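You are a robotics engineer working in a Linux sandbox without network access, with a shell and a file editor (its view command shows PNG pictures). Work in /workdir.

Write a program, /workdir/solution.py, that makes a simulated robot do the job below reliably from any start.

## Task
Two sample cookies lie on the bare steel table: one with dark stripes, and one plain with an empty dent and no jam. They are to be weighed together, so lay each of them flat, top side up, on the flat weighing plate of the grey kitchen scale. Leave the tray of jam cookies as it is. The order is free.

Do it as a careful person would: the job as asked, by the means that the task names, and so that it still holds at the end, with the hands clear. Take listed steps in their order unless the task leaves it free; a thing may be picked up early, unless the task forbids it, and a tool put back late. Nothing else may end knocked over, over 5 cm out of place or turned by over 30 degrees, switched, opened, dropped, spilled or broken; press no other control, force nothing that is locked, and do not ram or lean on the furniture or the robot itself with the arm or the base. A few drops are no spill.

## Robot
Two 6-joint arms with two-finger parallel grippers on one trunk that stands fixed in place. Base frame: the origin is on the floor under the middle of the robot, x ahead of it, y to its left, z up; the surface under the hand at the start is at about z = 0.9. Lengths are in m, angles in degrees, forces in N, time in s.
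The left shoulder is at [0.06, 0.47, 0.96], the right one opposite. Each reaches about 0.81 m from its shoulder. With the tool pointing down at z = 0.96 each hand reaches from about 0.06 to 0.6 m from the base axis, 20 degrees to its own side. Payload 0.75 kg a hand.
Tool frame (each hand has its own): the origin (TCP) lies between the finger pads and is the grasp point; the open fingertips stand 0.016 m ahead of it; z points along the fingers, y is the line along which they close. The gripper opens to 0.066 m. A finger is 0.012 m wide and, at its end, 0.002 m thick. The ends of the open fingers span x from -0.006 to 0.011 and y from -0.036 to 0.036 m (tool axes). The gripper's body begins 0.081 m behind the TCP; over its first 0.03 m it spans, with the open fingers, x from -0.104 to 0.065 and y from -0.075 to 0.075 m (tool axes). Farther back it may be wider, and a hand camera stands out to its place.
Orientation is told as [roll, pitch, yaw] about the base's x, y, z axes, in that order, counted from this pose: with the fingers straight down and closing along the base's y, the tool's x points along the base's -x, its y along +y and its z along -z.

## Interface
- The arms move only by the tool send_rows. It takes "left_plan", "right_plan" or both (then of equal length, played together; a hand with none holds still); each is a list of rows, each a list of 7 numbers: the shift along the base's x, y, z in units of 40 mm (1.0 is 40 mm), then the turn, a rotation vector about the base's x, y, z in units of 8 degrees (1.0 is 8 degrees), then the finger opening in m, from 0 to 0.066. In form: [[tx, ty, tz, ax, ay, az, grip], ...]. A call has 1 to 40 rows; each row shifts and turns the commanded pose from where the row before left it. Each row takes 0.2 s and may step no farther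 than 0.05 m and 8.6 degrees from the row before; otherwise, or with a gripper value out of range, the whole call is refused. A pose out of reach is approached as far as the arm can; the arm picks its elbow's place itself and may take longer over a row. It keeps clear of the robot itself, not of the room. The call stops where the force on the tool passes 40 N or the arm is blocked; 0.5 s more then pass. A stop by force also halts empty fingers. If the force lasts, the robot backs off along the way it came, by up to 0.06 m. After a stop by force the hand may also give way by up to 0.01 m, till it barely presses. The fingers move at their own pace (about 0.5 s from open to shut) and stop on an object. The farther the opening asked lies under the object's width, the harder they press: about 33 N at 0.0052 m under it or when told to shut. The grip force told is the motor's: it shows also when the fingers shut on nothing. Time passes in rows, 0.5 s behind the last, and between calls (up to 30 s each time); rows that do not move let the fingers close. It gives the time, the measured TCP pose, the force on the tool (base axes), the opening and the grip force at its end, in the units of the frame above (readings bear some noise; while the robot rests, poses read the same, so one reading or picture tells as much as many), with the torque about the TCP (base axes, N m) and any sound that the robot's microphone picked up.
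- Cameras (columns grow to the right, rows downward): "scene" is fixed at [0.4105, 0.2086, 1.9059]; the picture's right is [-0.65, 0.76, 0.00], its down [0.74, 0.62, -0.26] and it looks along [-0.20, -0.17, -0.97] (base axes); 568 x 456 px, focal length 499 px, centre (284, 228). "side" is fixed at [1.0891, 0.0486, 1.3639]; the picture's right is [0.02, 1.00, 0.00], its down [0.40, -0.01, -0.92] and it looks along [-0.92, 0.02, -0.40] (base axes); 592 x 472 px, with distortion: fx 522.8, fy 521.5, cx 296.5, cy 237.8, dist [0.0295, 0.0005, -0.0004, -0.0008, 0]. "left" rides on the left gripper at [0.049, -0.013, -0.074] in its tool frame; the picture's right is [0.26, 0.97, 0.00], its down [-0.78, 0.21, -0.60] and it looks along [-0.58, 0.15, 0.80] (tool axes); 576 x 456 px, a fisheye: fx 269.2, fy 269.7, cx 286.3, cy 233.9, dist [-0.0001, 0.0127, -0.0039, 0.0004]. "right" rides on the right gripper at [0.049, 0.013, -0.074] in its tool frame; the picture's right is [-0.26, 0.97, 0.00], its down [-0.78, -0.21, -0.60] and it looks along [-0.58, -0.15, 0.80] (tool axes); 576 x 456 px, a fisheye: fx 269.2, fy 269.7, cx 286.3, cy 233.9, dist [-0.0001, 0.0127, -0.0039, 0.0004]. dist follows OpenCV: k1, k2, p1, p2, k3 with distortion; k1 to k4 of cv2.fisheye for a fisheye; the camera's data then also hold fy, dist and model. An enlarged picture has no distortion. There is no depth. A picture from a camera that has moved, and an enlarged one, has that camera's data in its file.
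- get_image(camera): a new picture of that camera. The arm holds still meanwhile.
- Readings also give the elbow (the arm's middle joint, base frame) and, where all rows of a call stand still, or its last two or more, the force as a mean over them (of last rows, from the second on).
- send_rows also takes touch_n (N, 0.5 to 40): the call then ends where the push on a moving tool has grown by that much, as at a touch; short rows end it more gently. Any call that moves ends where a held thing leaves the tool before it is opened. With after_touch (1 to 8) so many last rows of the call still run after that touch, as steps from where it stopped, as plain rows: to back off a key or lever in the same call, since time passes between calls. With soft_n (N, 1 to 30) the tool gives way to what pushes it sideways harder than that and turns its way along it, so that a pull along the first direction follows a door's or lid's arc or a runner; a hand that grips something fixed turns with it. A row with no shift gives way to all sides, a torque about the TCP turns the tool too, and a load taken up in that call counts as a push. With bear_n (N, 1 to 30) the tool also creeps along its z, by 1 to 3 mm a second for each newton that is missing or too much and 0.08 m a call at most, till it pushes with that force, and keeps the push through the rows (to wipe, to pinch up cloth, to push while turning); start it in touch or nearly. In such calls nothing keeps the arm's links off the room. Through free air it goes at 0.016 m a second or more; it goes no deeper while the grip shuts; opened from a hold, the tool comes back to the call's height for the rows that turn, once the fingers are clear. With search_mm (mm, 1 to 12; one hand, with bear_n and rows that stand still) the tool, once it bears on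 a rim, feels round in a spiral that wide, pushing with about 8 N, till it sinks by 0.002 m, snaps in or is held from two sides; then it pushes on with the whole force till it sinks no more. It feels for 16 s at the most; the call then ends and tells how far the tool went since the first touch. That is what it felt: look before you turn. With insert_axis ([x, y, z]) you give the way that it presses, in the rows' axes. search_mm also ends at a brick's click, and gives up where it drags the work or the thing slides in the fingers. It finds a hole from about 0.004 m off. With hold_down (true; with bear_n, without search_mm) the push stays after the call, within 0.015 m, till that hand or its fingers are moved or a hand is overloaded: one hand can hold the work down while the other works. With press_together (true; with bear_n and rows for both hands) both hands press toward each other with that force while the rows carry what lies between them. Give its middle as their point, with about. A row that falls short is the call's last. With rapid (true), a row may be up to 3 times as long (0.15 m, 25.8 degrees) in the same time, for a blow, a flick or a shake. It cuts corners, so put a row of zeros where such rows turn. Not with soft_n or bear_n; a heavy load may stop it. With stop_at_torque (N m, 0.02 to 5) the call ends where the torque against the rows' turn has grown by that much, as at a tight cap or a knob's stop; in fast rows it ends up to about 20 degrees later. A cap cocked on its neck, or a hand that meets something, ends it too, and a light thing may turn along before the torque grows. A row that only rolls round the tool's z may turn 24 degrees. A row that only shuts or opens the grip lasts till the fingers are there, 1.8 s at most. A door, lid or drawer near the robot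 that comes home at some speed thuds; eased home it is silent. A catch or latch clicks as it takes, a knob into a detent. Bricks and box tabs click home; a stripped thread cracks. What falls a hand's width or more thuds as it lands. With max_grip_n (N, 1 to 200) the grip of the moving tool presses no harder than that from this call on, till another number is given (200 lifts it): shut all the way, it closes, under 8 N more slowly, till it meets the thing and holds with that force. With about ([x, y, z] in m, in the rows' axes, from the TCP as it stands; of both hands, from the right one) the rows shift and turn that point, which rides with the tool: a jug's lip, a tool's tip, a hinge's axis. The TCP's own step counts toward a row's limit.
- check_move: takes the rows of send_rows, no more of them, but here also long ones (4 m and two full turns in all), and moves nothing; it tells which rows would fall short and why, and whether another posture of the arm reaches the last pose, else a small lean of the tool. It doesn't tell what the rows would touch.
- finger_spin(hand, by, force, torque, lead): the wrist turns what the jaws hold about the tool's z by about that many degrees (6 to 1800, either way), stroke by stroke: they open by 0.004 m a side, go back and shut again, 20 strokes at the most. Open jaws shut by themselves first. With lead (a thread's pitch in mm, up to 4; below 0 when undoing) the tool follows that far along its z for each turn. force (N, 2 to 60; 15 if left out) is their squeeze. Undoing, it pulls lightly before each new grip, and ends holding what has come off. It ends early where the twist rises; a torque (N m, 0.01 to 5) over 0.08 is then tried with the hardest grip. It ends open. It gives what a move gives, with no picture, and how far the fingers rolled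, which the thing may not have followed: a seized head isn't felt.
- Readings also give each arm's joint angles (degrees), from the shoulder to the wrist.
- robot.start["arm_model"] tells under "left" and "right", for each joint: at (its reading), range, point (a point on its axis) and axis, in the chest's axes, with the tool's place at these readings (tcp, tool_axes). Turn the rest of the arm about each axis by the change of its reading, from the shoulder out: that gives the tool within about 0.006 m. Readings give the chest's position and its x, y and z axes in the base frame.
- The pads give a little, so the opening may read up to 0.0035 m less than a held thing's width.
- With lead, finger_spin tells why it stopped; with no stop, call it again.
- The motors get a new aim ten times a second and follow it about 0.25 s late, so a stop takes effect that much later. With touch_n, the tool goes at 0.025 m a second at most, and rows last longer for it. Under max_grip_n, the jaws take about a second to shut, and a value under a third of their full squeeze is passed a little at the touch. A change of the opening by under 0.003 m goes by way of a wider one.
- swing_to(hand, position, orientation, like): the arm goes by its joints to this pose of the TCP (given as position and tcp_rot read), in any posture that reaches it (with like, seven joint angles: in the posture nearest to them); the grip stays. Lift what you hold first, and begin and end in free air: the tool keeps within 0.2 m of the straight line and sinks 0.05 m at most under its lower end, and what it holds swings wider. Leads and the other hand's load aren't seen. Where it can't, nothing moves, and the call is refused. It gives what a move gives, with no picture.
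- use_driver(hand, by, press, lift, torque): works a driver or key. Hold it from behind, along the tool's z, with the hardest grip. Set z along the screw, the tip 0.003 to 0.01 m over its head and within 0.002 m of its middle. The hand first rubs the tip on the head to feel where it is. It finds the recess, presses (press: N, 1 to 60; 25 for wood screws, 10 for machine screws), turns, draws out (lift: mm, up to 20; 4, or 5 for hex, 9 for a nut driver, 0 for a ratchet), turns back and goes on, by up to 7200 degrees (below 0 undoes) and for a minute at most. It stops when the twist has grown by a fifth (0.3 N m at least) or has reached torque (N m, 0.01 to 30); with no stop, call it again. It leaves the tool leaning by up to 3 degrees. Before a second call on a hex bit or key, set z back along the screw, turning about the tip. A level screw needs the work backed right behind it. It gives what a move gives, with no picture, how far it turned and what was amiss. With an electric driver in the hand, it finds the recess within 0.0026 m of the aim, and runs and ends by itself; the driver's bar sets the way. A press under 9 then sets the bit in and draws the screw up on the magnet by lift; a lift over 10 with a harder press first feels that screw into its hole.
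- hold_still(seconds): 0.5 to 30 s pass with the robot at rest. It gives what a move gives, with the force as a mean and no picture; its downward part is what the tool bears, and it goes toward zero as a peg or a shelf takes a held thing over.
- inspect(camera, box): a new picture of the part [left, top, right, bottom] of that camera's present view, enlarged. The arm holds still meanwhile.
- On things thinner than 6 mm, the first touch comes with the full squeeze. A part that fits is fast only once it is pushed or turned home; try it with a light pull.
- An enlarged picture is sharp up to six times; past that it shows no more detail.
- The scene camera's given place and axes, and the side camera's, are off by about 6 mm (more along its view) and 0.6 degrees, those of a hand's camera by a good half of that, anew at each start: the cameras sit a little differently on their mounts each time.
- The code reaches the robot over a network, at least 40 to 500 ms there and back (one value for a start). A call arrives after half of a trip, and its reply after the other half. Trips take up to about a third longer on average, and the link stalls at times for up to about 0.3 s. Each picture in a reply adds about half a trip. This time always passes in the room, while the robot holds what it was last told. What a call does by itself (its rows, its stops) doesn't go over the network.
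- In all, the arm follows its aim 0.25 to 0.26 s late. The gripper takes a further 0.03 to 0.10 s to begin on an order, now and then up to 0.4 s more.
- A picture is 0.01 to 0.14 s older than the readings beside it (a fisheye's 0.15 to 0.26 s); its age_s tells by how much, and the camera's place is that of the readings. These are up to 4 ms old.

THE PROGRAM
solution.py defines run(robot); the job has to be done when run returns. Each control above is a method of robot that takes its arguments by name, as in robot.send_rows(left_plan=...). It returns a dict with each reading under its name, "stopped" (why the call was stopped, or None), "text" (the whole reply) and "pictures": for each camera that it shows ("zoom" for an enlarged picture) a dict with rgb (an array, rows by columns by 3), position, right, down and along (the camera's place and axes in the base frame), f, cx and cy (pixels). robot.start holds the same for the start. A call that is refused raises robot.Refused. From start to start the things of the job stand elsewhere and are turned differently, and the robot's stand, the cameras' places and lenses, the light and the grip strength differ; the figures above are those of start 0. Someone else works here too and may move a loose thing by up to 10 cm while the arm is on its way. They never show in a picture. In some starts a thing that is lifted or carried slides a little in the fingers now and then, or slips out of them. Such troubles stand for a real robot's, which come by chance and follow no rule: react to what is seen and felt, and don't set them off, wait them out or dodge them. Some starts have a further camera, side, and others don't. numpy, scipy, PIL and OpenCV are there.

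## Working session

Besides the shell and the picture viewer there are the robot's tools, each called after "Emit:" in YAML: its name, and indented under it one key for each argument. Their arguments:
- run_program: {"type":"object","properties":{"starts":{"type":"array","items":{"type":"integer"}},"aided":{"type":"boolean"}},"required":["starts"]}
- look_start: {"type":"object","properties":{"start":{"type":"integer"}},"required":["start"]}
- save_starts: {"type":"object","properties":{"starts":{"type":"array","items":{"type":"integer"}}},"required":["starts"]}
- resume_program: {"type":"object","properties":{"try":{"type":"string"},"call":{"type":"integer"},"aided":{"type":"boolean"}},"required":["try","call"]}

Start 0 reads:
time: 0.0
left_position: [0.3047, 0.1813, 1.1173]
left_tcp_rot: [0.5, 0.4, -0.1]
left_ft_force: [1.4, -0.7, 0.6]
left_ft_torque: [-0.05, -0.03, -0.01]
left_width: 0.0662
left_gripper_force: 0.0
left_joint angles: [49.7, 5.4, 0.0, 72.4, 0.0, 102.9, 49.6]
left_elbow: [0.1199, 0.4021, 1.2535]
right_position: [0.2772, -0.0847, 1.0706]
right_tcp_rot: [-0.6, 0.4, 0.1]
right_ft_force: [-0.1, 0.9, 1.2]
right_ft_torque: [-0.04, -0.05, 0.0]
right_width: 0.0659
right_gripper_force: 0.1
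right_joint angles: [60.6, 17.7, 0.0, 64.2, 0.1, 98.8, 60.4]
right_elbow: [0.1337, -0.3426, 1.2266]
chest position: [-0.0, -0.0001, 0.9601]
chest axes: [[1.0, -0.0002, 0.0], [0.0002, 1.0, 0.0], [0.0, 0.0, 1.0]]
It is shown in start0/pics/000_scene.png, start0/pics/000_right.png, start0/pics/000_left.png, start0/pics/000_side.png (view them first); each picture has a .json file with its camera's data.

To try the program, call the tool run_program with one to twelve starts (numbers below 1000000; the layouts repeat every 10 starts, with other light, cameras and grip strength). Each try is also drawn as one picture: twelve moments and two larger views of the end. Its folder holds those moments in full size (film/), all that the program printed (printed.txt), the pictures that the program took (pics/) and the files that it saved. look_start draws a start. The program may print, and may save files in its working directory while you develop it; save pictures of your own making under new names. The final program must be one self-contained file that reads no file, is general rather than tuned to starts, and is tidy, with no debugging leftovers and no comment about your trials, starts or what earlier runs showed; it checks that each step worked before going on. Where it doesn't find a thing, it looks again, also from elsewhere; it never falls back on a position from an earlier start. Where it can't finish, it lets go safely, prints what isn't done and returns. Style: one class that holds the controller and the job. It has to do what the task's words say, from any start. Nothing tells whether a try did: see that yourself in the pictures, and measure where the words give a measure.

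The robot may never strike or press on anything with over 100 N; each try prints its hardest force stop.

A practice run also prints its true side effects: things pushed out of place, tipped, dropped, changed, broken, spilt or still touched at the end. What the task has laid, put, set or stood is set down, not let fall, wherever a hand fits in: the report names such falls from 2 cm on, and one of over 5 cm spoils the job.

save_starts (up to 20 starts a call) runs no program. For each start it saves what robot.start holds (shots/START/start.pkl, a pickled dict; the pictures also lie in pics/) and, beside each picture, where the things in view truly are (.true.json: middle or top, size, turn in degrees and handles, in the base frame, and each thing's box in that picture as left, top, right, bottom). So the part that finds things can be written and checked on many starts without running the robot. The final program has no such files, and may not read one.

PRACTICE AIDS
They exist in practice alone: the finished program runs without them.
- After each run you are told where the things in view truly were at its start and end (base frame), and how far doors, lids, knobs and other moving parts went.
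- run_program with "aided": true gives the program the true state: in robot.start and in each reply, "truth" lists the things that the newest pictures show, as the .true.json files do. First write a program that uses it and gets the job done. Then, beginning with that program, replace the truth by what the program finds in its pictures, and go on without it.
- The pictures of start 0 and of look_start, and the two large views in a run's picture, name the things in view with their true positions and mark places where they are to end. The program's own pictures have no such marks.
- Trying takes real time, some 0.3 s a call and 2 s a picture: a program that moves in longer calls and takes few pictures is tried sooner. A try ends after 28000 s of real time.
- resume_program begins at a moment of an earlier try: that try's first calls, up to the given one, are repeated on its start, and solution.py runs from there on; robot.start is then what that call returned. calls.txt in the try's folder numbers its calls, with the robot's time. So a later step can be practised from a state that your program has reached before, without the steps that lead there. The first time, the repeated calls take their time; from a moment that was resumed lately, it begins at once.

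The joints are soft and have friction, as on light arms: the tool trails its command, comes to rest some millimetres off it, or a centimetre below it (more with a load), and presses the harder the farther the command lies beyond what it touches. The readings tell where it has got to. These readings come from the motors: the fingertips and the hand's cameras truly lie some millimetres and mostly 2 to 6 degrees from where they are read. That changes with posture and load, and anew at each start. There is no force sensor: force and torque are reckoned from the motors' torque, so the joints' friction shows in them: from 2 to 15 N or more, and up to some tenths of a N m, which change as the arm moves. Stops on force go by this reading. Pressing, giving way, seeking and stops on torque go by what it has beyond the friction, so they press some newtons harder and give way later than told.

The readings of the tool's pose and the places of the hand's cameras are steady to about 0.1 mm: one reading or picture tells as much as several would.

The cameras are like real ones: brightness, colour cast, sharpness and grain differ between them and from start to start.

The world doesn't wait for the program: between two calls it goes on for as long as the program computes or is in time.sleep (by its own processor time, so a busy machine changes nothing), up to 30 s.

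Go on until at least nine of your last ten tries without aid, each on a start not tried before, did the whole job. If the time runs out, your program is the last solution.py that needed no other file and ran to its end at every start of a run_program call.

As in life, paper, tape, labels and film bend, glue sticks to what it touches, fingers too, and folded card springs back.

```bash
cd /workdir; ls -laR . | head -50; cat start0/pics/*.json
```

```text
.:
total 16
drwxr-xr-x  4 agent agent 4096 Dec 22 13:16 .
drwxr-xr-x 22 root  root  4096 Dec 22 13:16 ..
drwxr-xr-x  2 agent agent 4096 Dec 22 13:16 pics
drwxr-xr-x  3 agent agent 4096 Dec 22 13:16 start0

./pics:
total 8
drwxr-xr-x 2 agent agent 4096 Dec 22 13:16 .
drwxr-xr-x 4 agent agent 4096 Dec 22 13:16 ..

./start0:
total 12
drwxr-xr-x 3 agent agent 4096 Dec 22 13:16 .
drwxr-xr-x 4 agent agent 4096 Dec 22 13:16 ..
drwxr-xr-x 2 agent agent 4096 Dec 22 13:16 pics

./start0/pics:
total 1372
drwxr-xr-x 2 agent agent   4096 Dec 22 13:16 .
drwxr-xr-x 3 agent agent   4096 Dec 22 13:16 ..
-rw-r--r-- 1 agent agent    275 Jan  1  1970 000_left.json
-rw-r--r-- 1 agent agent 339056 Jan  1  1970 000_left.png
-rw-r--r-- 1 agent agent    276 Jan  1  1970 000_right.json
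-rw-r--r-- 1 agent agent 325502 Jan  1  1970 000_right.png
-rw-r--r-- 1 agent agent    196 Jan  1  1970 000_scene.json
-rw-r--r-- 1 agent agent 360164 Jan  1  1970 000_scene.png
-rw-r--r-- 1 agent agent    273 Jan  1  1970 000_side.json
-rw-r--r-- 1 agent agent 352000 Jan  1  1970 000_side.png
{"position": [0.2563, 0.1675, 1.1917], "right": [-0.2547, 0.9669, 0.0117], "down": [0.7798, 0.1982, 0.5938], "along": [0.5719, 0.1604, -0.8045], "f": 269.2, "cx": 286.3, "cy": 233.9, "fy": 269.7, "dist": [-0.0001, 0.0127, -0.0039, 0.0004], "model": "fisheye", "age_s": 0.214}{"position": [0.2299, -0.0715, 1.1445], "right": [0.2547, 0.967, -0.0095], "down": [0.7798, -0.1995, 0.5935], "along": [0.572, -0.1585, -0.8048], "f": 269.2, "cx": 286.3, "cy": 233.9, "fy": 269.7, "dist": [-0.0001, 0.0127, -0.0039, 0.0004], "model": "fisheye", "age_s": 0.183}{"position": [0.4105, 0.2086, 1.9059], "right": [-0.6459, 0.7634, 0.0], "down": [0.737, 0.6236, -0.2606], "along": [-0.199, -0.1683, -0.9654], "f": 498.9, "cx": 284.0, "cy": 228.0, "age_s": 0.095}{"position": [1.0891, 0.0486, 1.3639], "right": [0.0193, 0.9998, 0.0], "down": [0.4, -0.0077, -0.9165], "along": [-0.9163, 0.0177, -0.4001], "f": 522.8, "cx": 296.5, "cy": 237.8, "fy": 521.5, "dist": [0.0295, 0.0005, -0.0004, -0.0008, 0], "model": "radial", "age_s": 0.098}
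```

View /workdir/start0/pics/000_scene.png

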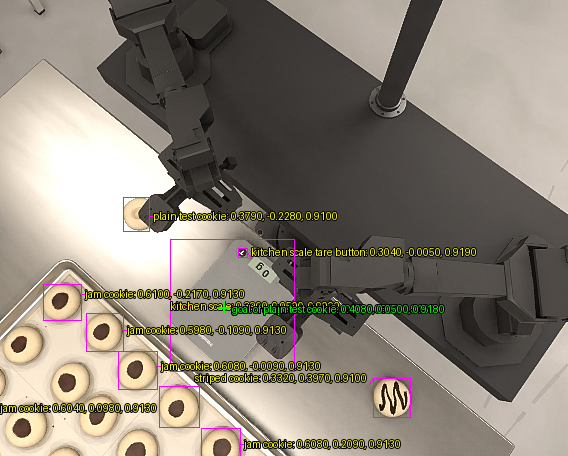

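View /workdir/start0/pics/000_right.png

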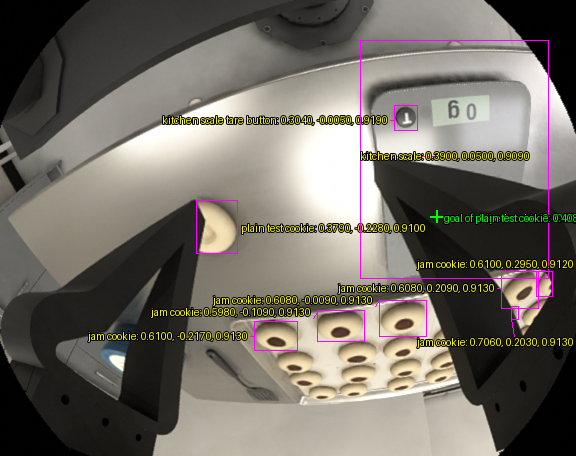

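View /workdir/start0/pics/000_left.png

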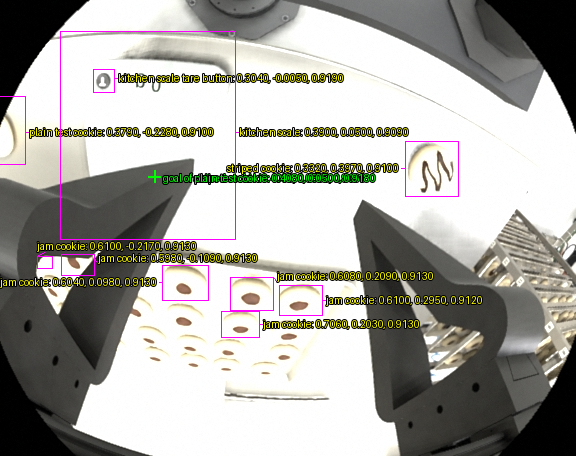

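View /workdir/start0/pics/000_side.png

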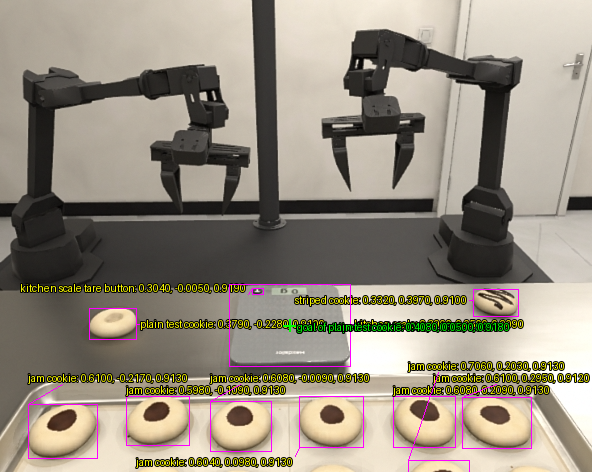

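Emit:
save_starts:
  starts: [0,1,2,3,4,5,6,7,8,9,10,11,12,13,14,15,16,17,18,19]

```text
shots/0: start.pkl, pics/000_scene.true.json, pics/000_right.true.json, pics/000_left.true.json, pics/000_side.true.json
shots/1: start.pkl, pics/000_scene.true.json, pics/000_right.true.json, pics/000_left.true.json, pics/000_side.true.json
shots/2: start.pkl, pics/000_scene.true.json, pics/000_right.true.json, pics/000_left.true.json, pics/000_side.true.json
shots/3: start.pkl, pics/000_scene.true.json, pics/000_right.true.json, pics/000_left.true.json, pics/000_side.true.json
shots/4: start.pkl, pics/000_scene.true.json, pics/000_right.true.json, pics/000_left.true.json, pics/000_side.true.json
shots/5: start.pkl, pics/000_scene.true.json, pics/000_right.true.json, pics/000_left.true.json, pics/000_side.true.json
shots/6: start.pkl, pics/000_scene.true.json, pics/000_right.true.json, pics/000_left.true.json, pics/000_side.true.json
shots/7: start.pkl, pics/000_scene.true.json, pics/000_right.true.json, pics/000_left.true.json, pics/000_side.true.json
shots/8: start.pkl, pics/000_scene.true.json, pics/000_right.true.json, pics/000_left.true.json, pics/000_side.true.json
shots/9: start.pkl, pics/000_scene.true.json, pics/000_right.true.json, pics/000_left.true.json, pics/000_side.true.json
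shots/10: start.pkl, pics/000_scene.true.json, pics/000_right.true.json, pics/000_left.true.json, pics/000_side.true.json
shots/11: start.pkl, pics/000_scene.true.json, pics/000_right.true.json, pics/000_left.true.json, pics/000_side.true.json
shots/12: start.pkl, pics/000_scene.true.json, pics/000_right.true.json, pics/000_left.true.json, pics/000_side.true.json
shots/13: start.pkl, pics/000_scene.true.json, pics/000_right.true.json, pics/000_left.true.json, pics/000_side.true.json
shots/14: start.pkl, pics/000_scene.true.json, pics/000_right.true.json, pics/000_left.true.json, pics/000_side.true.json
shots/15: start.pkl, pics/000_scene.true.json, pics/000_right.true.json, pics/000_left.true.json, pics/000_side.true.json
shots/16: start.pkl, pics/000_scene.true.json, pics/000_right.true.json, pics/000_left.true.json, pics/000_side.true.json
shots/17: start.pkl, pics/000_scene.true.json, pics/000_right.true.json, pics/000_left.true.json, pics/000_side.true.json
shots/18: start.pkl, pics/000_scene.true.json, pics/000_right.true.json, pics/000_left.true.json, pics/000_side.true.json
shots/19: start.pkl, pics/000_scene.true.json, pics/000_right.true.json, pics/000_left.true.json, pics/000_side.true.json
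```

```bash
cd /workdir; ls shots/0 shots/0/pics; cat shots/0/pics/000_scene.true.json; echo; python3 -c "
import pickle
d=pickle.load(open('shots/0/start.pkl','rb'))
for k,v in d.items():
    if k=='pictures':
        for c,p in v.items(): print(c,{a:(b if a!='rgb' else b.shape) for a,b in p.items()})
    else: print(k,repr(v))
"; nproc; python3 -c "import cv2,scipy,numpy,sys;print(cv2.__version__,scipy.__version__,numpy.__version__,sys.version)"; pip list 2>/dev/null
```

```text
shots/0:
pics
start.pkl

shots/0/pics:
000_left.json
000_left.png
000_left.true.json
000_right.json
000_right.png
000_right.true.json
000_scene.json
000_scene.png
000_scene.true.json
000_side.json
000_side.png
000_side.true.json
{"time_s": 0.0, "things": [{"name": "striped cookie", "centre": [0.332, 0.397, 0.91], "size": [0.072, 0.072, 0.02], "yaw": -45.0, "tilt": 0, "foot_top_z": [0.9, 0.92], "box": [373, 378, 410, 417]}, {"name": "kitchen scale pan", "top": [0.408, 0.05, 0.918], "size": [0.146, 0.14], "yaw": -90.0}, {"name": "plain test cookie", "centre": [0.379, -0.228, 0.91], "size": [0.072, 0.072, 0.02], "yaw": 142.0, "tilt": 0, "foot_top_z": [0.9, 0.92], "box": [123, 197, 149, 231]}, {"name": "kitchen scale tare button", "centre": [0.304, -0.005, 0.919], "handles": [[0.304, -0.005, 0.921]], "moves": "slides", "axis": [0.0, 0.0, -1.0], "now": -0.0, "shut_open": [0.0, 0.002], "box": [238, 248, 247, 257]}, {"name": "kitchen scale", "centre": [0.39, 0.05, 0.909], "size": [0.17, 0.22, 0.018], "yaw": -90.0, "tilt": 0, "foot_top_z": [0.9, 0.918], "box": [170, 239, 294, 371]}, {"name": "jam cookie", "centre": [0.598, -0.109, 0.913], "size": [0.073, 0.073, 0.02], "yaw": -45.0, "tilt": 0, "foot_top_z": [0.903, 0.923], "box": [86, 313, 123, 351]}, {"name": "jam cookie", "centre": [0.608, 0.209, 0.913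], "size": [0.074, 0.074, 0.02], "yaw": 128.0, "tilt": 0, "foot_top_z": [0.903, 0.923], "box": [201, 428, 240, 456]}, {"name": "jam cookie", "centre": [0.604, 0.098, 0.913], "size": [0.076, 0.076, 0.019], "yaw": -115.0, "tilt": 0, "foot_top_z": [0.903, 0.922], "box": [159, 386, 199, 427]}, {"name": "jam cookie", "centre": [0.608, -0.009, 0.913], "size": [0.074, 0.074, 0.019], "yaw": -63.0, "tilt": 0, "foot_top_z": [0.903, 0.922], "box": [118, 351, 157, 389]}, {"name": "jam cookie", "centre": [0.61, 0.295, 0.912], "size": [0.077, 0.077, 0.018], "yaw": 18.0, "tilt": 0, "foot_top_z": [0.903, 0.922]}, {"name": "jam cookie", "centre": [0.61, -0.217, 0.913], "size": [0.075, 0.075, 0.02], "yaw": 56.0, "tilt": 0, "foot_top_z": [0.903, 0.923], "box": [43, 284, 81, 320]}, {"name": "jam cookie", "centre": [0.706, 0.203, 0.913], "size": [0.073, 0.073, 0.02], "yaw": 180.0, "tilt": 0, "foot_top_z": [0.903, 0.923]}]}
stopped None
text 'time: 0.0\nleft_position: [0.3047, 0.1813, 1.1173]\nleft_tcp_rot: [0.5, 0.4, -0.1]\nleft_ft_force: [1.4, -0.7, 0.6]\nleft_ft_torque: [-0.05, -0.03, -0.01]\nleft_width: 0.0662\nleft_gripper_force: 0.0\nleft_joint angles: [49.7, 5.4, 0.0, 72.4, 0.0, 102.9, 49.6]\nleft_elbow: [0.1199, 0.4021, 1.2535]\nright_position: [0.2772, -0.0847, 1.0706]\nright_tcp_rot: [-0.6, 0.4, 0.1]\nright_ft_force: [-0.1, 0.9, 1.2]\nright_ft_torque: [-0.04, -0.05, 0.0]\nright_width: 0.0659\nright_gripper_force: 0.1\nright_joint angles: [60.6, 17.7, 0.0, 64.2, 0.1, 98.8, 60.4]\nright_elbow: [0.1337, -0.3426, 1.2266]\nchest position: [-0.0, -0.0001, 0.9601]\nchest axes: [[1.0, -0.0002, 0.0], [0.0002, 1.0, 0.0], [0.0, 0.0, 1.0]]'
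time 0.0
left_position [0.3047, 0.1813, 1.1173]
left_tcp_rot [0.5, 0.4, -0.1]
left_ft_force [1.4, -0.7, 0.6]
left_ft_torque [-0.05, -0.03, -0.01]
left_width 0.0662
left_gripper_force 0.0
left_joint angles [49.7, 5.4, 0.0, 72.4, 0.0, 102.9, 49.6]
left_elbow [0.1199, 0.4021, 1.2535]
right_position [0.2772, -0.0847, 1.0706]
right_tcp_rot [-0.6, 0.4, 0.1]
right_ft_force [-0.1, 0.9, 1.2]
right_ft_torque [-0.04, -0.05, 0.0]
right_width 0.0659
right_gripper_force 0.1
right_joint angles [60.6, 17.7, 0.0, 64.2, 0.1, 98.8, 60.4]
right_elbow [0.1337, -0.3426, 1.2266]
chest position [-0.0, -0.0001, 0.9601]
chest axes [[1.0, -0.0002, 0.0], [0.0002, 1.0, 0.0], [0.0, 0.0, 1.0]]
scene {'position': array([0.4105, 0.2086, 1.9059]), 'right': array([-0.6459,  0.7634,  0.    ]), 'down': array([ 0.737 ,  0.6236, -0.2606]), 'along': array([-0.199 , -0.1683, -0.9654]), 'f': 498.9, 'cx': 284.0, 'cy': 228.0, 'age_s': 0.095, 'rgb': (456, 568, 3)}
right {'position': array([ 0.2299, -0.0715,  1.1445]), 'right': array([ 0.2547,  0.967 , -0.0095]), 'down': array([ 0.7798, -0.1995,  0.5935]), 'along': array([ 0.572 , -0.1585, -0.8048]), 'f': 269.2, 'cx': 286.3, 'cy': 233.9, 'fy': 269.7, 'dist': array([-0.0001,  0.0127, -0.0039,  0.0004]), 'model': 'fisheye', 'age_s': 0.183, 'rgb': (456, 576, 3)}
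left {'position': array([0.2563, 0.1675, 1.1917]), 'right': array([-0.2547,  0.9669,  0.0117]), 'down': array([0.7798, 0.1982, 0.5938]), 'along': array([ 0.5719,  0.1604, -0.8045]), 'f': 269.2, 'cx': 286.3, 'cy': 233.9, 'fy': 269.7, 'dist': array([-0.0001,  0.0127, -0.0039,  0.0004]), 'model': 'fisheye', 'age_s': 0.214, 'rgb': (456, 576, 3)}
side {'position': array([1.0891, 0.0486, 1.3639]), 'right': array([0.0193, 0.9998, 0.    ]), 'down': array([ 0.4   , -0.0077, -0.9165]), 'along': array([-0.9163,  0.0177, -0.4001]), 'f': 522.8, 'cx': 296.5, 'cy': 237.8, 'fy': 521.5, 'dist': array([ 0.0295,  0.0005, -0.0004, -0.0008,  0.    ]), 'model': 'radial', 'age_s': 0.098, 'rgb': (472, 592, 3)}
arm_model {'left': {'at': [49.72, 5.36, 0.0, 72.37, -0.01, 102.95, 49.6], 'range': [[-175.0, 175.0], [-104.0, 70.0], [0.0, 0.0], [2.0, 178.0], [-175.0, 175.0], [-105.0, 126.0], [-175.0, 175.0]], 'point': [[0.06, 0.47, -0.048], [0.06, 0.47, 0.0], [0.06, 0.47, 0.0], [0.1164, 0.4034, 0.2931], [0.2428, 0.2543, 0.3356], [0.306, 0.1797, 0.3569], [0.3052, 0.1807, 0.2522]], 'axis': [[0.0, 0.0, -1.0], [0.7629, 0.6465, 0.0], [0.0, 0.0, 0.0], [0.7629, 0.6465, 0.0], [-0.6317, 0.7455, -0.2126], [0.7629, 0.6465, 0.0002], [0.0075, -0.0091, 0.9999]], 'slides': [False, False, False, False, False, False, False], 'tcp': [0.3045, 0.1816, 0.1572], 'tool_axes': [[-1.0, 0.0013, 0.0067], [0.0014, 1.0, 0.0091], [-0.0067, 0.0091, -0.9999]]}, 'right': {'at': [60.56, 17.67, 0.0, 64.17, 0.09, 98.85, 60.44], 'range': [[-175.0, 175.0], [-104.0, 70.0], [0.0, 0.0], [2.0, 178.0], [-175.0, 175.0], [-105.0, 126.0], [-175.0, 175.0]], 'point': [[0.06, -0.47, -0.0481], [0.06, -0.47, 0.0], [0.06, -0.47, 0.0], [0.1327, -0.3413, 0.2678], [0.23, -0.1689, 0.2961], [0.2786, -0.0827, 0.3103], [0.2779, -0.0837, 0.2056]], 'axis': [[0.0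, 0.0, 1.0], [-0.8709, 0.4915, 0.0], [0.0, 0.0, 0.0], [-0.8709, 0.4915, 0.0], [0.4866, 0.8621, 0.1418], [-0.871, 0.4913, 0.0016], [-0.0073, -0.0098, -0.9999]], 'slides': [False, False, False, False, False, False, False], 'tcp': [0.2772, -0.0846, 0.1106], 'tool_axes': [[-1.0, -0.0015, 0.0065], [-0.0016, 1.0, -0.0097], [-0.0065, -0.0097, -0.9999]]}}
2
4.12.0 1.16.1 2.3.5 3.13.15 (main, Aug  5 2026, 12:25:43) [GCC 15.3.0]
```

```bash
cd /workdir; mkdir -p dev; cat > dev/list.py <<'E'
import json,pickle,glob,sys
import numpy as np, cv2
for s in range(20):
    d=pickle.load(open(f'shots/{s}/start.pkl','rb'))
    T={}
    for f in glob.glob(f'shots/{s}/pics/*.true.json'):
        for t in json.load(open(f))['things']:
            T.setdefault(t['name'],t)
    print(s,list(d['pictures']),d['left_position'],d['right_position'],d['chest position'],d['pictures']['scene']['position'],d['pictures']['scene']['f'], d['arm_model']['left']['point'][1])
    for n,t in T.items():
        if n!='jam cookie': print('    ',n,{k:v for k,v in t.items() if k in('centre','top','size','yaw','tilt','foot_top_z')})
for cam in ['scene','left','right','side']:
  for part in (0,1):
    ims=[]
    for s in range(part*10,part*10+10):
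        d=pickle.load(open(f'shots/{s}/start.pkl','rb'))
        im=d['pictures'][cam]['rgb'][:,:,::-1] if cam in d['pictures'] else np.zeros((456,568,3),np.uint8)
        im=cv2.resize(im,(480,384)); cv2.putText(im,str(s),(5,25),0,1,(0,0,255),2)
        ims.append(im)
    ims+= [np.zeros_like(ims[0])]*2
    cv2.imwrite(f'dev/m_{cam}{part}.png',np.vstack([np.hstack(ims[i:i+4]) for i in (0,4,8)]))
E
python3 dev/list.py
```

```text
0 ['scene', 'right', 'left', 'side'] [0.3047, 0.1813, 1.1173] [0.2772, -0.0847, 1.0706] [-0.0, -0.0001, 0.9601] [0.4105 0.2086 1.9059] 498.9 [0.06, 0.47, 0.0]
     striped cookie {'centre': [0.332, 0.397, 0.91], 'size': [0.072, 0.072, 0.02], 'yaw': -45.0, 'tilt': 0, 'foot_top_z': [0.9, 0.92]}
     kitchen scale pan {'top': [0.408, 0.05, 0.918], 'size': [0.146, 0.14], 'yaw': -90.0}
     plain test cookie {'centre': [0.379, -0.228, 0.91], 'size': [0.072, 0.072, 0.02], 'yaw': 142.0, 'tilt': 0, 'foot_top_z': [0.9, 0.92]}
     kitchen scale tare button {'centre': [0.304, -0.005, 0.919]}
     kitchen scale {'centre': [0.39, 0.05, 0.909], 'size': [0.17, 0.22, 0.018], 'yaw': -90.0, 'tilt': 0, 'foot_top_z': [0.9, 0.918]}
1 ['scene', 'right', 'left', 'side'] [0.2679, 0.1133, 1.1192] [0.3166, -0.1575, 1.0708] [0.0, -0.0, 0.96] [ 0.5623 -0.1752  1.7641] 599.5 [0.06, 0.47, 0.0]
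     striped cookie {'centre': [0.424, 0.185, 0.91], 'size': [0.072, 0.072, 0.02], 'yaw': 165.0, 'tilt': 0, 'foot_top_z': [0.9, 0.92]}
     kitchen scale pan {'top': [0.408, 0.0, 0.918], 'size': [0.146, 0.14], 'yaw': -90.0}
     plain test cookie {'centre': [0.384, -0.227, 0.91], 'size': [0.072, 0.072, 0.02], 'yaw': -58.0, 'tilt': 0, 'foot_top_z': [0.9, 0.92]}
     kitchen scale tare button {'centre': [0.304, -0.055, 0.919]}
     kitchen scale {'centre': [0.39, 0.0, 0.909], 'size': [0.17, 0.22, 0.018], 'yaw': -90.0, 'tilt': 0, 'foot_top_z': [0.9, 0.918]}
2 ['scene', 'right', 'left', 'side'] [0.3035, 0.1835, 1.0714] [0.2753, -0.0913, 1.0703] [-0.0, -0.0, 0.96] [ 0.3784 -0.2556  1.8268] 446.7 [0.06, 0.47, 0.0]
     striped cookie {'centre': [0.395, 0.268, 0.91], 'size': [0.072, 0.072, 0.02], 'yaw': 98.0, 'tilt': 0, 'foot_top_z': [0.9, 0.92]}
     kitchen scale pan {'top': [0.458, 0.05, 0.918], 'size': [0.146, 0.14], 'yaw': -90.0}
     plain test cookie {'centre': [0.437, -0.243, 0.91], 'size': [0.072, 0.072, 0.02], 'yaw': 120.0, 'tilt': 0, 'foot_top_z': [0.9, 0.92]}
     kitchen scale tare button {'centre': [0.354, -0.005, 0.919]}
     kitchen scale {'centre': [0.44, 0.05, 0.909], 'size': [0.17, 0.22, 0.018], 'yaw': -90.0, 'tilt': 0, 'foot_top_z': [0.9, 0.918]}
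3 ['scene', 'right', 'left', 'side'] [0.2703, 0.105, 1.0711] [0.3152, -0.1622, 1.0713] [-0.0001, 0.0, 0.96] [ 0.1478 -0.178   1.8861] 429.8 [0.06, 0.47, 0.0]
     striped cookie {'centre': [0.366, 0.32, 0.91], 'size': [0.072, 0.072, 0.02], 'yaw': 134.0, 'tilt': 0, 'foot_top_z': [0.9, 0.92]}
     kitchen scale pan {'top': [0.458, 0.0, 0.918], 'size': [0.146, 0.14], 'yaw': -90.0}
     plain test cookie {'centre': [0.405, -0.325, 0.91], 'size': [0.072, 0.072, 0.02], 'yaw': 167.0, 'tilt': 0, 'foot_top_z': [0.9, 0.92]}
     kitchen scale tare button {'centre': [0.354, -0.055, 0.919]}
     kitchen scale {'centre': [0.44, 0.0, 0.909], 'size': [0.17, 0.22, 0.018], 'yaw': -90.0, 'tilt': 0, 'foot_top_z': [0.9, 0.918]}
4 ['scene', 'right', 'left', 'side'] [0.3174, 0.1575, 1.0709] [0.2674, -0.1115, 1.0712] [0.0, 0.0, 0.96] [0.3854 0.2567 1.7697] 518.3 [0.06, 0.47, 0.0]
     striped cookie {'centre': [0.377, 0.222, 0.91], 'size': [0.072, 0.072, 0.02], 'yaw': 29.0, 'tilt': 0, 'foot_top_z': [0.9, 0.92]}
     kitchen scale pan {'top': [0.408, 0.0, 0.918], 'size': [0.146, 0.14], 'yaw': -90.0}
     plain test cookie {'centre': [0.361, -0.162, 0.91], 'size': [0.072, 0.072, 0.02], 'yaw': -149.0, 'tilt': 0, 'foot_top_z': [0.9, 0.92]}
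     kitchen scale tare button {'centre': [0.304, -0.055, 0.919]}
     kitchen scale {'centre': [0.39, 0.0, 0.909], 'size': [0.17, 0.22, 0.018], 'yaw': -90.0, 'tilt': 0, 'foot_top_z': [0.9, 0.918]}
5 ['scene', 'right', 'left', 'side'] [0.3149, 0.164, 1.0995] [0.2858, -0.048, 1.0698] [-0.0001, -0.0001, 0.9601] [0.6789 0.0938 1.8114] 626.4 [0.06, 0.47, 0.0]
     striped cookie {'centre': [0.454, 0.326, 0.91], 'size': [0.072, 0.072, 0.02], 'yaw': 10.0, 'tilt': 0, 'foot_top_z': [0.9, 0.92]}
     kitchen scale pan {'top': [0.458, 0.05, 0.918], 'size': [0.146, 0.14], 'yaw': -90.0}
     plain test cookie {'centre': [0.526, -0.129, 0.91], 'size': [0.072, 0.072, 0.02], 'yaw': 114.0, 'tilt': 0, 'foot_top_z': [0.9, 0.92]}
     kitchen scale tare button {'centre': [0.354, -0.005, 0.919]}
     kitchen scale {'centre': [0.44, 0.05, 0.909], 'size': [0.17, 0.22, 0.018], 'yaw': -90.0, 'tilt': 0, 'foot_top_z': [0.9, 0.918]}
6 ['scene', 'right', 'left', 'side'] [0.3111, 0.1703, 1.071] [0.2827, -0.0638, 1.0699] [0.0001, 0.0, 0.96] [0.5758 0.2552 2.1347] 626.4 [0.06, 0.47, 0.0]
     striped cookie {'centre': [0.298, 0.286, 0.91], 'size': [0.072, 0.072, 0.02], 'yaw': -135.0, 'tilt': 0, 'foot_top_z': [0.9, 0.92]}
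     kitchen scale pan {'top': [0.408, 0.0, 0.918], 'size': [0.146, 0.14], 'yaw': -90.0}
     plain test cookie {'centre': [0.347, -0.165, 0.91], 'size': [0.072, 0.072, 0.02], 'yaw': 141.0, 'tilt': 0, 'foot_top_z': [0.9, 0.92]}
     kitchen scale tare button {'centre': [0.304, -0.055, 0.919]}
     kitchen scale {'centre': [0.39, 0.0, 0.909], 'size': [0.17, 0.22, 0.018], 'yaw': -90.0, 'tilt': 0, 'foot_top_z': [0.9, 0.918]}
7 ['scene', 'right', 'left', 'side'] [0.2833, 0.0629, 1.0696] [0.3122, -0.167, 1.071] [0.0, 0.0, 0.9599] [ 0.6418 -0.0656  2.1258] 626.4 [0.06, 0.47, 0.0]
     striped cookie {'centre': [0.353, 0.165, 0.91], 'size': [0.072, 0.072, 0.02], 'yaw': 80.0, 'tilt': 0, 'foot_top_z': [0.9, 0.92]}
     kitchen scale pan {'top': [0.408, 0.0, 0.918], 'size': [0.146, 0.14], 'yaw': -90.0}
     plain test cookie {'centre': [0.317, -0.309, 0.91], 'size': [0.072, 0.072, 0.02], 'yaw': -13.0, 'tilt': 0, 'foot_top_z': [0.9, 0.92]}
     kitchen scale tare button {'centre': [0.304, -0.055, 0.919]}
     kitchen scale {'centre': [0.39, 0.0, 0.909], 'size': [0.17, 0.22, 0.018], 'yaw': -90.0, 'tilt': 0, 'foot_top_z': [0.9, 0.918]}
8 ['scene', 'right', 'left', 'side'] [0.2684, 0.1115, 1.0707] [0.3178, -0.1564, 1.071] [-0.0, 0.0, 0.9599] [0.0957 0.0533 2.1476] 626.4 [0.06, 0.47, 0.0]
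     striped cookie {'centre': [0.332, 0.22, 0.91], 'size': [0.072, 0.072, 0.02], 'yaw': -111.0, 'tilt': 0, 'foot_top_z': [0.9, 0.92]}
     kitchen scale pan {'top': [0.408, 0.0, 0.918], 'size': [0.146, 0.14], 'yaw': -90.0}
     plain test cookie {'centre': [0.329, -0.181, 0.91], 'size': [0.072, 0.072, 0.02], 'yaw': 115.0, 'tilt': 0, 'foot_top_z': [0.9, 0.92]}
     kitchen scale tare button {'centre': [0.304, -0.055, 0.919]}
     kitchen scale {'centre': [0.39, 0.0, 0.909], 'size': [0.17, 0.22, 0.018], 'yaw': -90.0, 'tilt': 0, 'foot_top_z': [0.9, 0.918]}
9 ['scene', 'right', 'left', 'side'] [0.3457, 0.6955, 1.0578] [0.3566, -0.2189, 1.0716] [0.0, -0.0, 0.9602] [0.5811 0.2894 2.0307] 626.4 [0.06, 0.47, 0.0]
     striped cookie {'centre': [0.476, 0.165, 0.91], 'size': [0.072, 0.072, 0.02], 'yaw': 153.0, 'tilt': 0, 'foot_top_z': [0.9, 0.92]}
     kitchen scale pan {'top': [0.458, 0.0, 0.918], 'size': [0.146, 0.14], 'yaw': -90.0}
     plain test cookie {'centre': [0.447, -0.308, 0.91], 'size': [0.072, 0.072, 0.02], 'yaw': 93.0, 'tilt': 0, 'foot_top_z': [0.9, 0.92]}
     kitchen scale tare button {'centre': [0.354, -0.055, 0.919]}
     kitchen scale {'centre': [0.44, 0.0, 0.909], 'size': [0.17, 0.22, 0.018], 'yaw': -90.0, 'tilt': 0, 'foot_top_z': [0.9, 0.918]}
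10 ['scene', 'right', 'left', 'side'] [0.3043, 0.1821, 1.0714] [0.279, -0.0782, 1.0705] [0.0001, -0.0001, 0.9602] [0.3465 0.1291 1.9211] 511.3 [0.06, 0.47, 0.0]
     striped cookie {'centre': [0.332, 0.397, 0.91], 'size': [0.072, 0.072, 0.02], 'yaw': -44.0, 'tilt': 0, 'foot_top_z': [0.9, 0.92]}
     kitchen scale pan {'top': [0.408, 0.05, 0.918], 'size': [0.146, 0.14], 'yaw': -90.0}
     plain test cookie {'centre': [0.379, -0.228, 0.91], 'size': [0.072, 0.072, 0.02], 'yaw': 142.0, 'tilt': 0, 'foot_top_z': [0.9, 0.92]}
     kitchen scale tare button {'centre': [0.304, -0.005, 0.919]}
     kitchen scale {'centre': [0.39, 0.05, 0.909], 'size': [0.17, 0.22, 0.018], 'yaw': -90.0, 'tilt': 0, 'foot_top_z': [0.9, 0.918]}
11 ['scene', 'right', 'left', 'side'] [0.2779, 0.0853, 1.1009] [0.2635, -0.1211, 1.0711] [-0.0, 0.0001, 0.96] [ 0.4978 -0.2539  1.7633] 523.8 [0.06, 0.47, 0.0]
     striped cookie {'centre': [0.424, 0.185, 0.91], 'size': [0.072, 0.072, 0.02], 'yaw': 165.0, 'tilt': 0, 'foot_top_z': [0.9, 0.92]}
     kitchen scale pan {'top': [0.408, 0.0, 0.918], 'size': [0.146, 0.14], 'yaw': -90.0}
     plain test cookie {'centre': [0.384, -0.227, 0.91], 'size': [0.072, 0.072, 0.02], 'yaw': -58.0, 'tilt': 0, 'foot_top_z': [0.9, 0.92]}
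     kitchen scale tare button {'centre': [0.304, -0.055, 0.919]}
     kitchen scale {'centre': [0.39, 0.0, 0.909], 'size': [0.17, 0.22, 0.018], 'yaw': -90.0, 'tilt': 0, 'foot_top_z': [0.9, 0.918]}
12 ['scene', 'right', 'left', 'side'] [0.2655, 0.1172, 1.0708] [0.2705, -0.1049, 1.1141] [0.0001, -0.0, 0.9599] [ 0.5915 -0.1976  1.8031] 542.8 [0.06, 0.47, 0.0]
     striped cookie {'centre': [0.395, 0.268, 0.91], 'size': [0.072, 0.072, 0.02], 'yaw': 98.0, 'tilt': 0, 'foot_top_z': [0.9, 0.92]}
     kitchen scale pan {'top': [0.458, 0.05, 0.918], 'size': [0.146, 0.14], 'yaw': -90.0}
     plain test cookie {'centre': [0.437, -0.243, 0.91], 'size': [0.072, 0.072, 0.02], 'yaw': 120.0, 'tilt': 0, 'foot_top_z': [0.9, 0.92]}
     kitchen scale tare button {'centre': [0.354, -0.005, 0.919]}
     kitchen scale {'centre': [0.44, 0.05, 0.909], 'size': [0.17, 0.22, 0.018], 'yaw': -90.0, 'tilt': 0, 'foot_top_z': [0.9, 0.918]}
13 ['scene', 'right', 'left', 'side'] [0.2673, 0.1122, 1.0711] [0.2641, -0.1211, 1.1149] [0.0001, 0.0003, 0.96] [ 0.383  -0.2758  1.8751] 399.8 [0.06, 0.47, 0.0]
     striped cookie {'centre': [0.366, 0.32, 0.91], 'size': [0.072, 0.072, 0.02], 'yaw': 134.0, 'tilt': 0, 'foot_top_z': [0.9, 0.92]}
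     kitchen scale pan {'top': [0.458, 0.0, 0.918], 'size': [0.146, 0.14], 'yaw': -90.0}
     plain test cookie {'centre': [0.405, -0.325, 0.91], 'size': [0.072, 0.072, 0.02], 'yaw': 167.0, 'tilt': 0, 'foot_top_z': [0.9, 0.92]}
     kitchen scale tare button {'centre': [0.354, -0.055, 0.919]}
     kitchen scale {'centre': [0.44, 0.0, 0.909], 'size': [0.17, 0.22, 0.018], 'yaw': -90.0, 'tilt': 0, 'foot_top_z': [0.9, 0.918]}
14 ['scene', 'right', 'left', 'side'] [0.2668, 0.1145, 1.1195] [0.2759, -0.0884, 1.0705] [0.0001, 0.0001, 0.9601] [0.4776 0.2104 1.7651] 518.9 [0.06, 0.47, 0.0]
     striped cookie {'centre': [0.377, 0.222, 0.91], 'size': [0.072, 0.072, 0.02], 'yaw': 29.0, 'tilt': 0, 'foot_top_z': [0.9, 0.92]}
     kitchen scale pan {'top': [0.408, 0.0, 0.918], 'size': [0.146, 0.14], 'yaw': -90.0}
     plain test cookie {'centre': [0.361, -0.162, 0.91], 'size': [0.072, 0.072, 0.02], 'yaw': -149.0, 'tilt': 0, 'foot_top_z': [0.9, 0.92]}
     kitchen scale tare button {'centre': [0.304, -0.055, 0.919]}
     kitchen scale {'centre': [0.39, 0.0, 0.909], 'size': [0.17, 0.22, 0.018], 'yaw': -90.0, 'tilt': 0, 'foot_top_z': [0.9, 0.918]}
15 ['scene', 'right', 'left', 'side'] [0.3163, 0.1608, 1.1009] [0.2856, -0.0505, 1.0704] [0.0001, 0.0002, 0.9599] [ 5.5720e-01 -4.0000e-04  1.8416e+00] 543.2 [0.06, 0.47, 0.0]
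     striped cookie {'centre': [0.454, 0.326, 0.91], 'size': [0.072, 0.072, 0.02], 'yaw': 10.0, 'tilt': 0, 'foot_top_z': [0.9, 0.92]}
     kitchen scale pan {'top': [0.458, 0.05, 0.918], 'size': [0.146, 0.14], 'yaw': -90.0}
     plain test cookie {'centre': [0.526, -0.129, 0.91], 'size': [0.072, 0.072, 0.02], 'yaw': 114.0, 'tilt': 0, 'foot_top_z': [0.9, 0.92]}
     kitchen scale tare button {'centre': [0.354, -0.005, 0.919]}
     kitchen scale {'centre': [0.44, 0.05, 0.909], 'size': [0.17, 0.22, 0.018], 'yaw': -90.0, 'tilt': 0, 'foot_top_z': [0.9, 0.918]}
16 ['scene', 'right', 'left', 'side'] [0.3108, 0.1709, 1.0955] [0.2721, -0.1007, 1.1105] [0.0001, 0.0001, 0.9598] [0.4795 0.2712 1.7857] 574.8 [0.06, 0.47, 0.0]
     striped cookie {'centre': [0.298, 0.286, 0.91], 'size': [0.072, 0.072, 0.02], 'yaw': -135.0, 'tilt': 0, 'foot_top_z': [0.9, 0.92]}
     kitchen scale pan {'top': [0.408, 0.0, 0.918], 'size': [0.146, 0.14], 'yaw': -90.0}
     plain test cookie {'centre': [0.347, -0.165, 0.91], 'size': [0.072, 0.072, 0.02], 'yaw': 141.0, 'tilt': 0, 'foot_top_z': [0.9, 0.92]}
     kitchen scale tare button {'centre': [0.304, -0.055, 0.919]}
     kitchen scale {'centre': [0.39, 0.0, 0.909], 'size': [0.17, 0.22, 0.018], 'yaw': -90.0, 'tilt': 0, 'foot_top_z': [0.9, 0.918]}
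17 ['scene', 'right', 'left', 'side'] [0.2813, 0.0723, 1.0693] [0.3091, -0.1725, 1.0712] [-0.0001, -0.0001, 0.96] [ 0.4657 -0.3178  1.7725] 476.6 [0.06, 0.47, 0.0]
     striped cookie {'centre': [0.353, 0.165, 0.91], 'size': [0.072, 0.072, 0.02], 'yaw': 80.0, 'tilt': 0, 'foot_top_z': [0.9, 0.92]}
     kitchen scale pan {'top': [0.408, 0.0, 0.918], 'size': [0.146, 0.14], 'yaw': -90.0}
     plain test cookie {'centre': [0.317, -0.309, 0.91], 'size': [0.072, 0.072, 0.02], 'yaw': -13.0, 'tilt': 0, 'foot_top_z': [0.9, 0.92]}
     kitchen scale tare button {'centre': [0.304, -0.055, 0.919]}
     kitchen scale {'centre': [0.39, 0.0, 0.909], 'size': [0.17, 0.22, 0.018], 'yaw': -90.0, 'tilt': 0, 'foot_top_z': [0.9, 0.918]}
18 ['scene', 'right', 'left', 'side'] [0.2741, 0.097, 1.1146] [0.2775, -0.0837, 1.0699] [-0.0001, -0.0, 0.9599] [ 0.5213 -0.0687  2.1329] 626.4 [0.06, 0.47, 0.0]
     striped cookie {'centre': [0.332, 0.22, 0.91], 'size': [0.072, 0.072, 0.02], 'yaw': -111.0, 'tilt': 0, 'foot_top_z': [0.9, 0.92]}
     kitchen scale pan {'top': [0.408, 0.0, 0.918], 'size': [0.146, 0.14], 'yaw': -90.0}
     plain test cookie {'centre': [0.329, -0.181, 0.91], 'size': [0.072, 0.072, 0.02], 'yaw': 115.0, 'tilt': 0, 'foot_top_z': [0.9, 0.92]}
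     kitchen scale tare button {'centre': [0.304, -0.055, 0.919]}
     kitchen scale {'centre': [0.39, 0.0, 0.909], 'size': [0.17, 0.22, 0.018], 'yaw': -90.0, 'tilt': 0, 'foot_top_z': [0.9, 0.918]}
19 ['scene', 'right', 'left', 'side'] [0.3459, 0.6954, 1.0578] [0.2662, -0.1149, 1.0715] [0.0001, -0.0, 0.9601] [0.6844 0.1791 2.0082] 414.8 [0.06, 0.47, 0.0]
     striped cookie {'centre': [0.476, 0.165, 0.91], 'size': [0.072, 0.072, 0.02], 'yaw': 153.0, 'tilt': 0, 'foot_top_z': [0.9, 0.92]}
     kitchen scale pan {'top': [0.458, 0.0, 0.918], 'size': [0.146, 0.14], 'yaw': -90.0}
     plain test cookie {'centre': [0.447, -0.308, 0.91], 'size': [0.072, 0.072, 0.02], 'yaw': 93.0, 'tilt': 0, 'foot_top_z': [0.9, 0.92]}
     kitchen scale tare button {'centre': [0.354, -0.055, 0.919]}
     kitchen scale {'centre': [0.44, 0.0, 0.909], 'size': [0.17, 0.22, 0.018], 'yaw': -90.0, 'tilt': 0, 'foot_top_z': [0.9, 0.918]}
```

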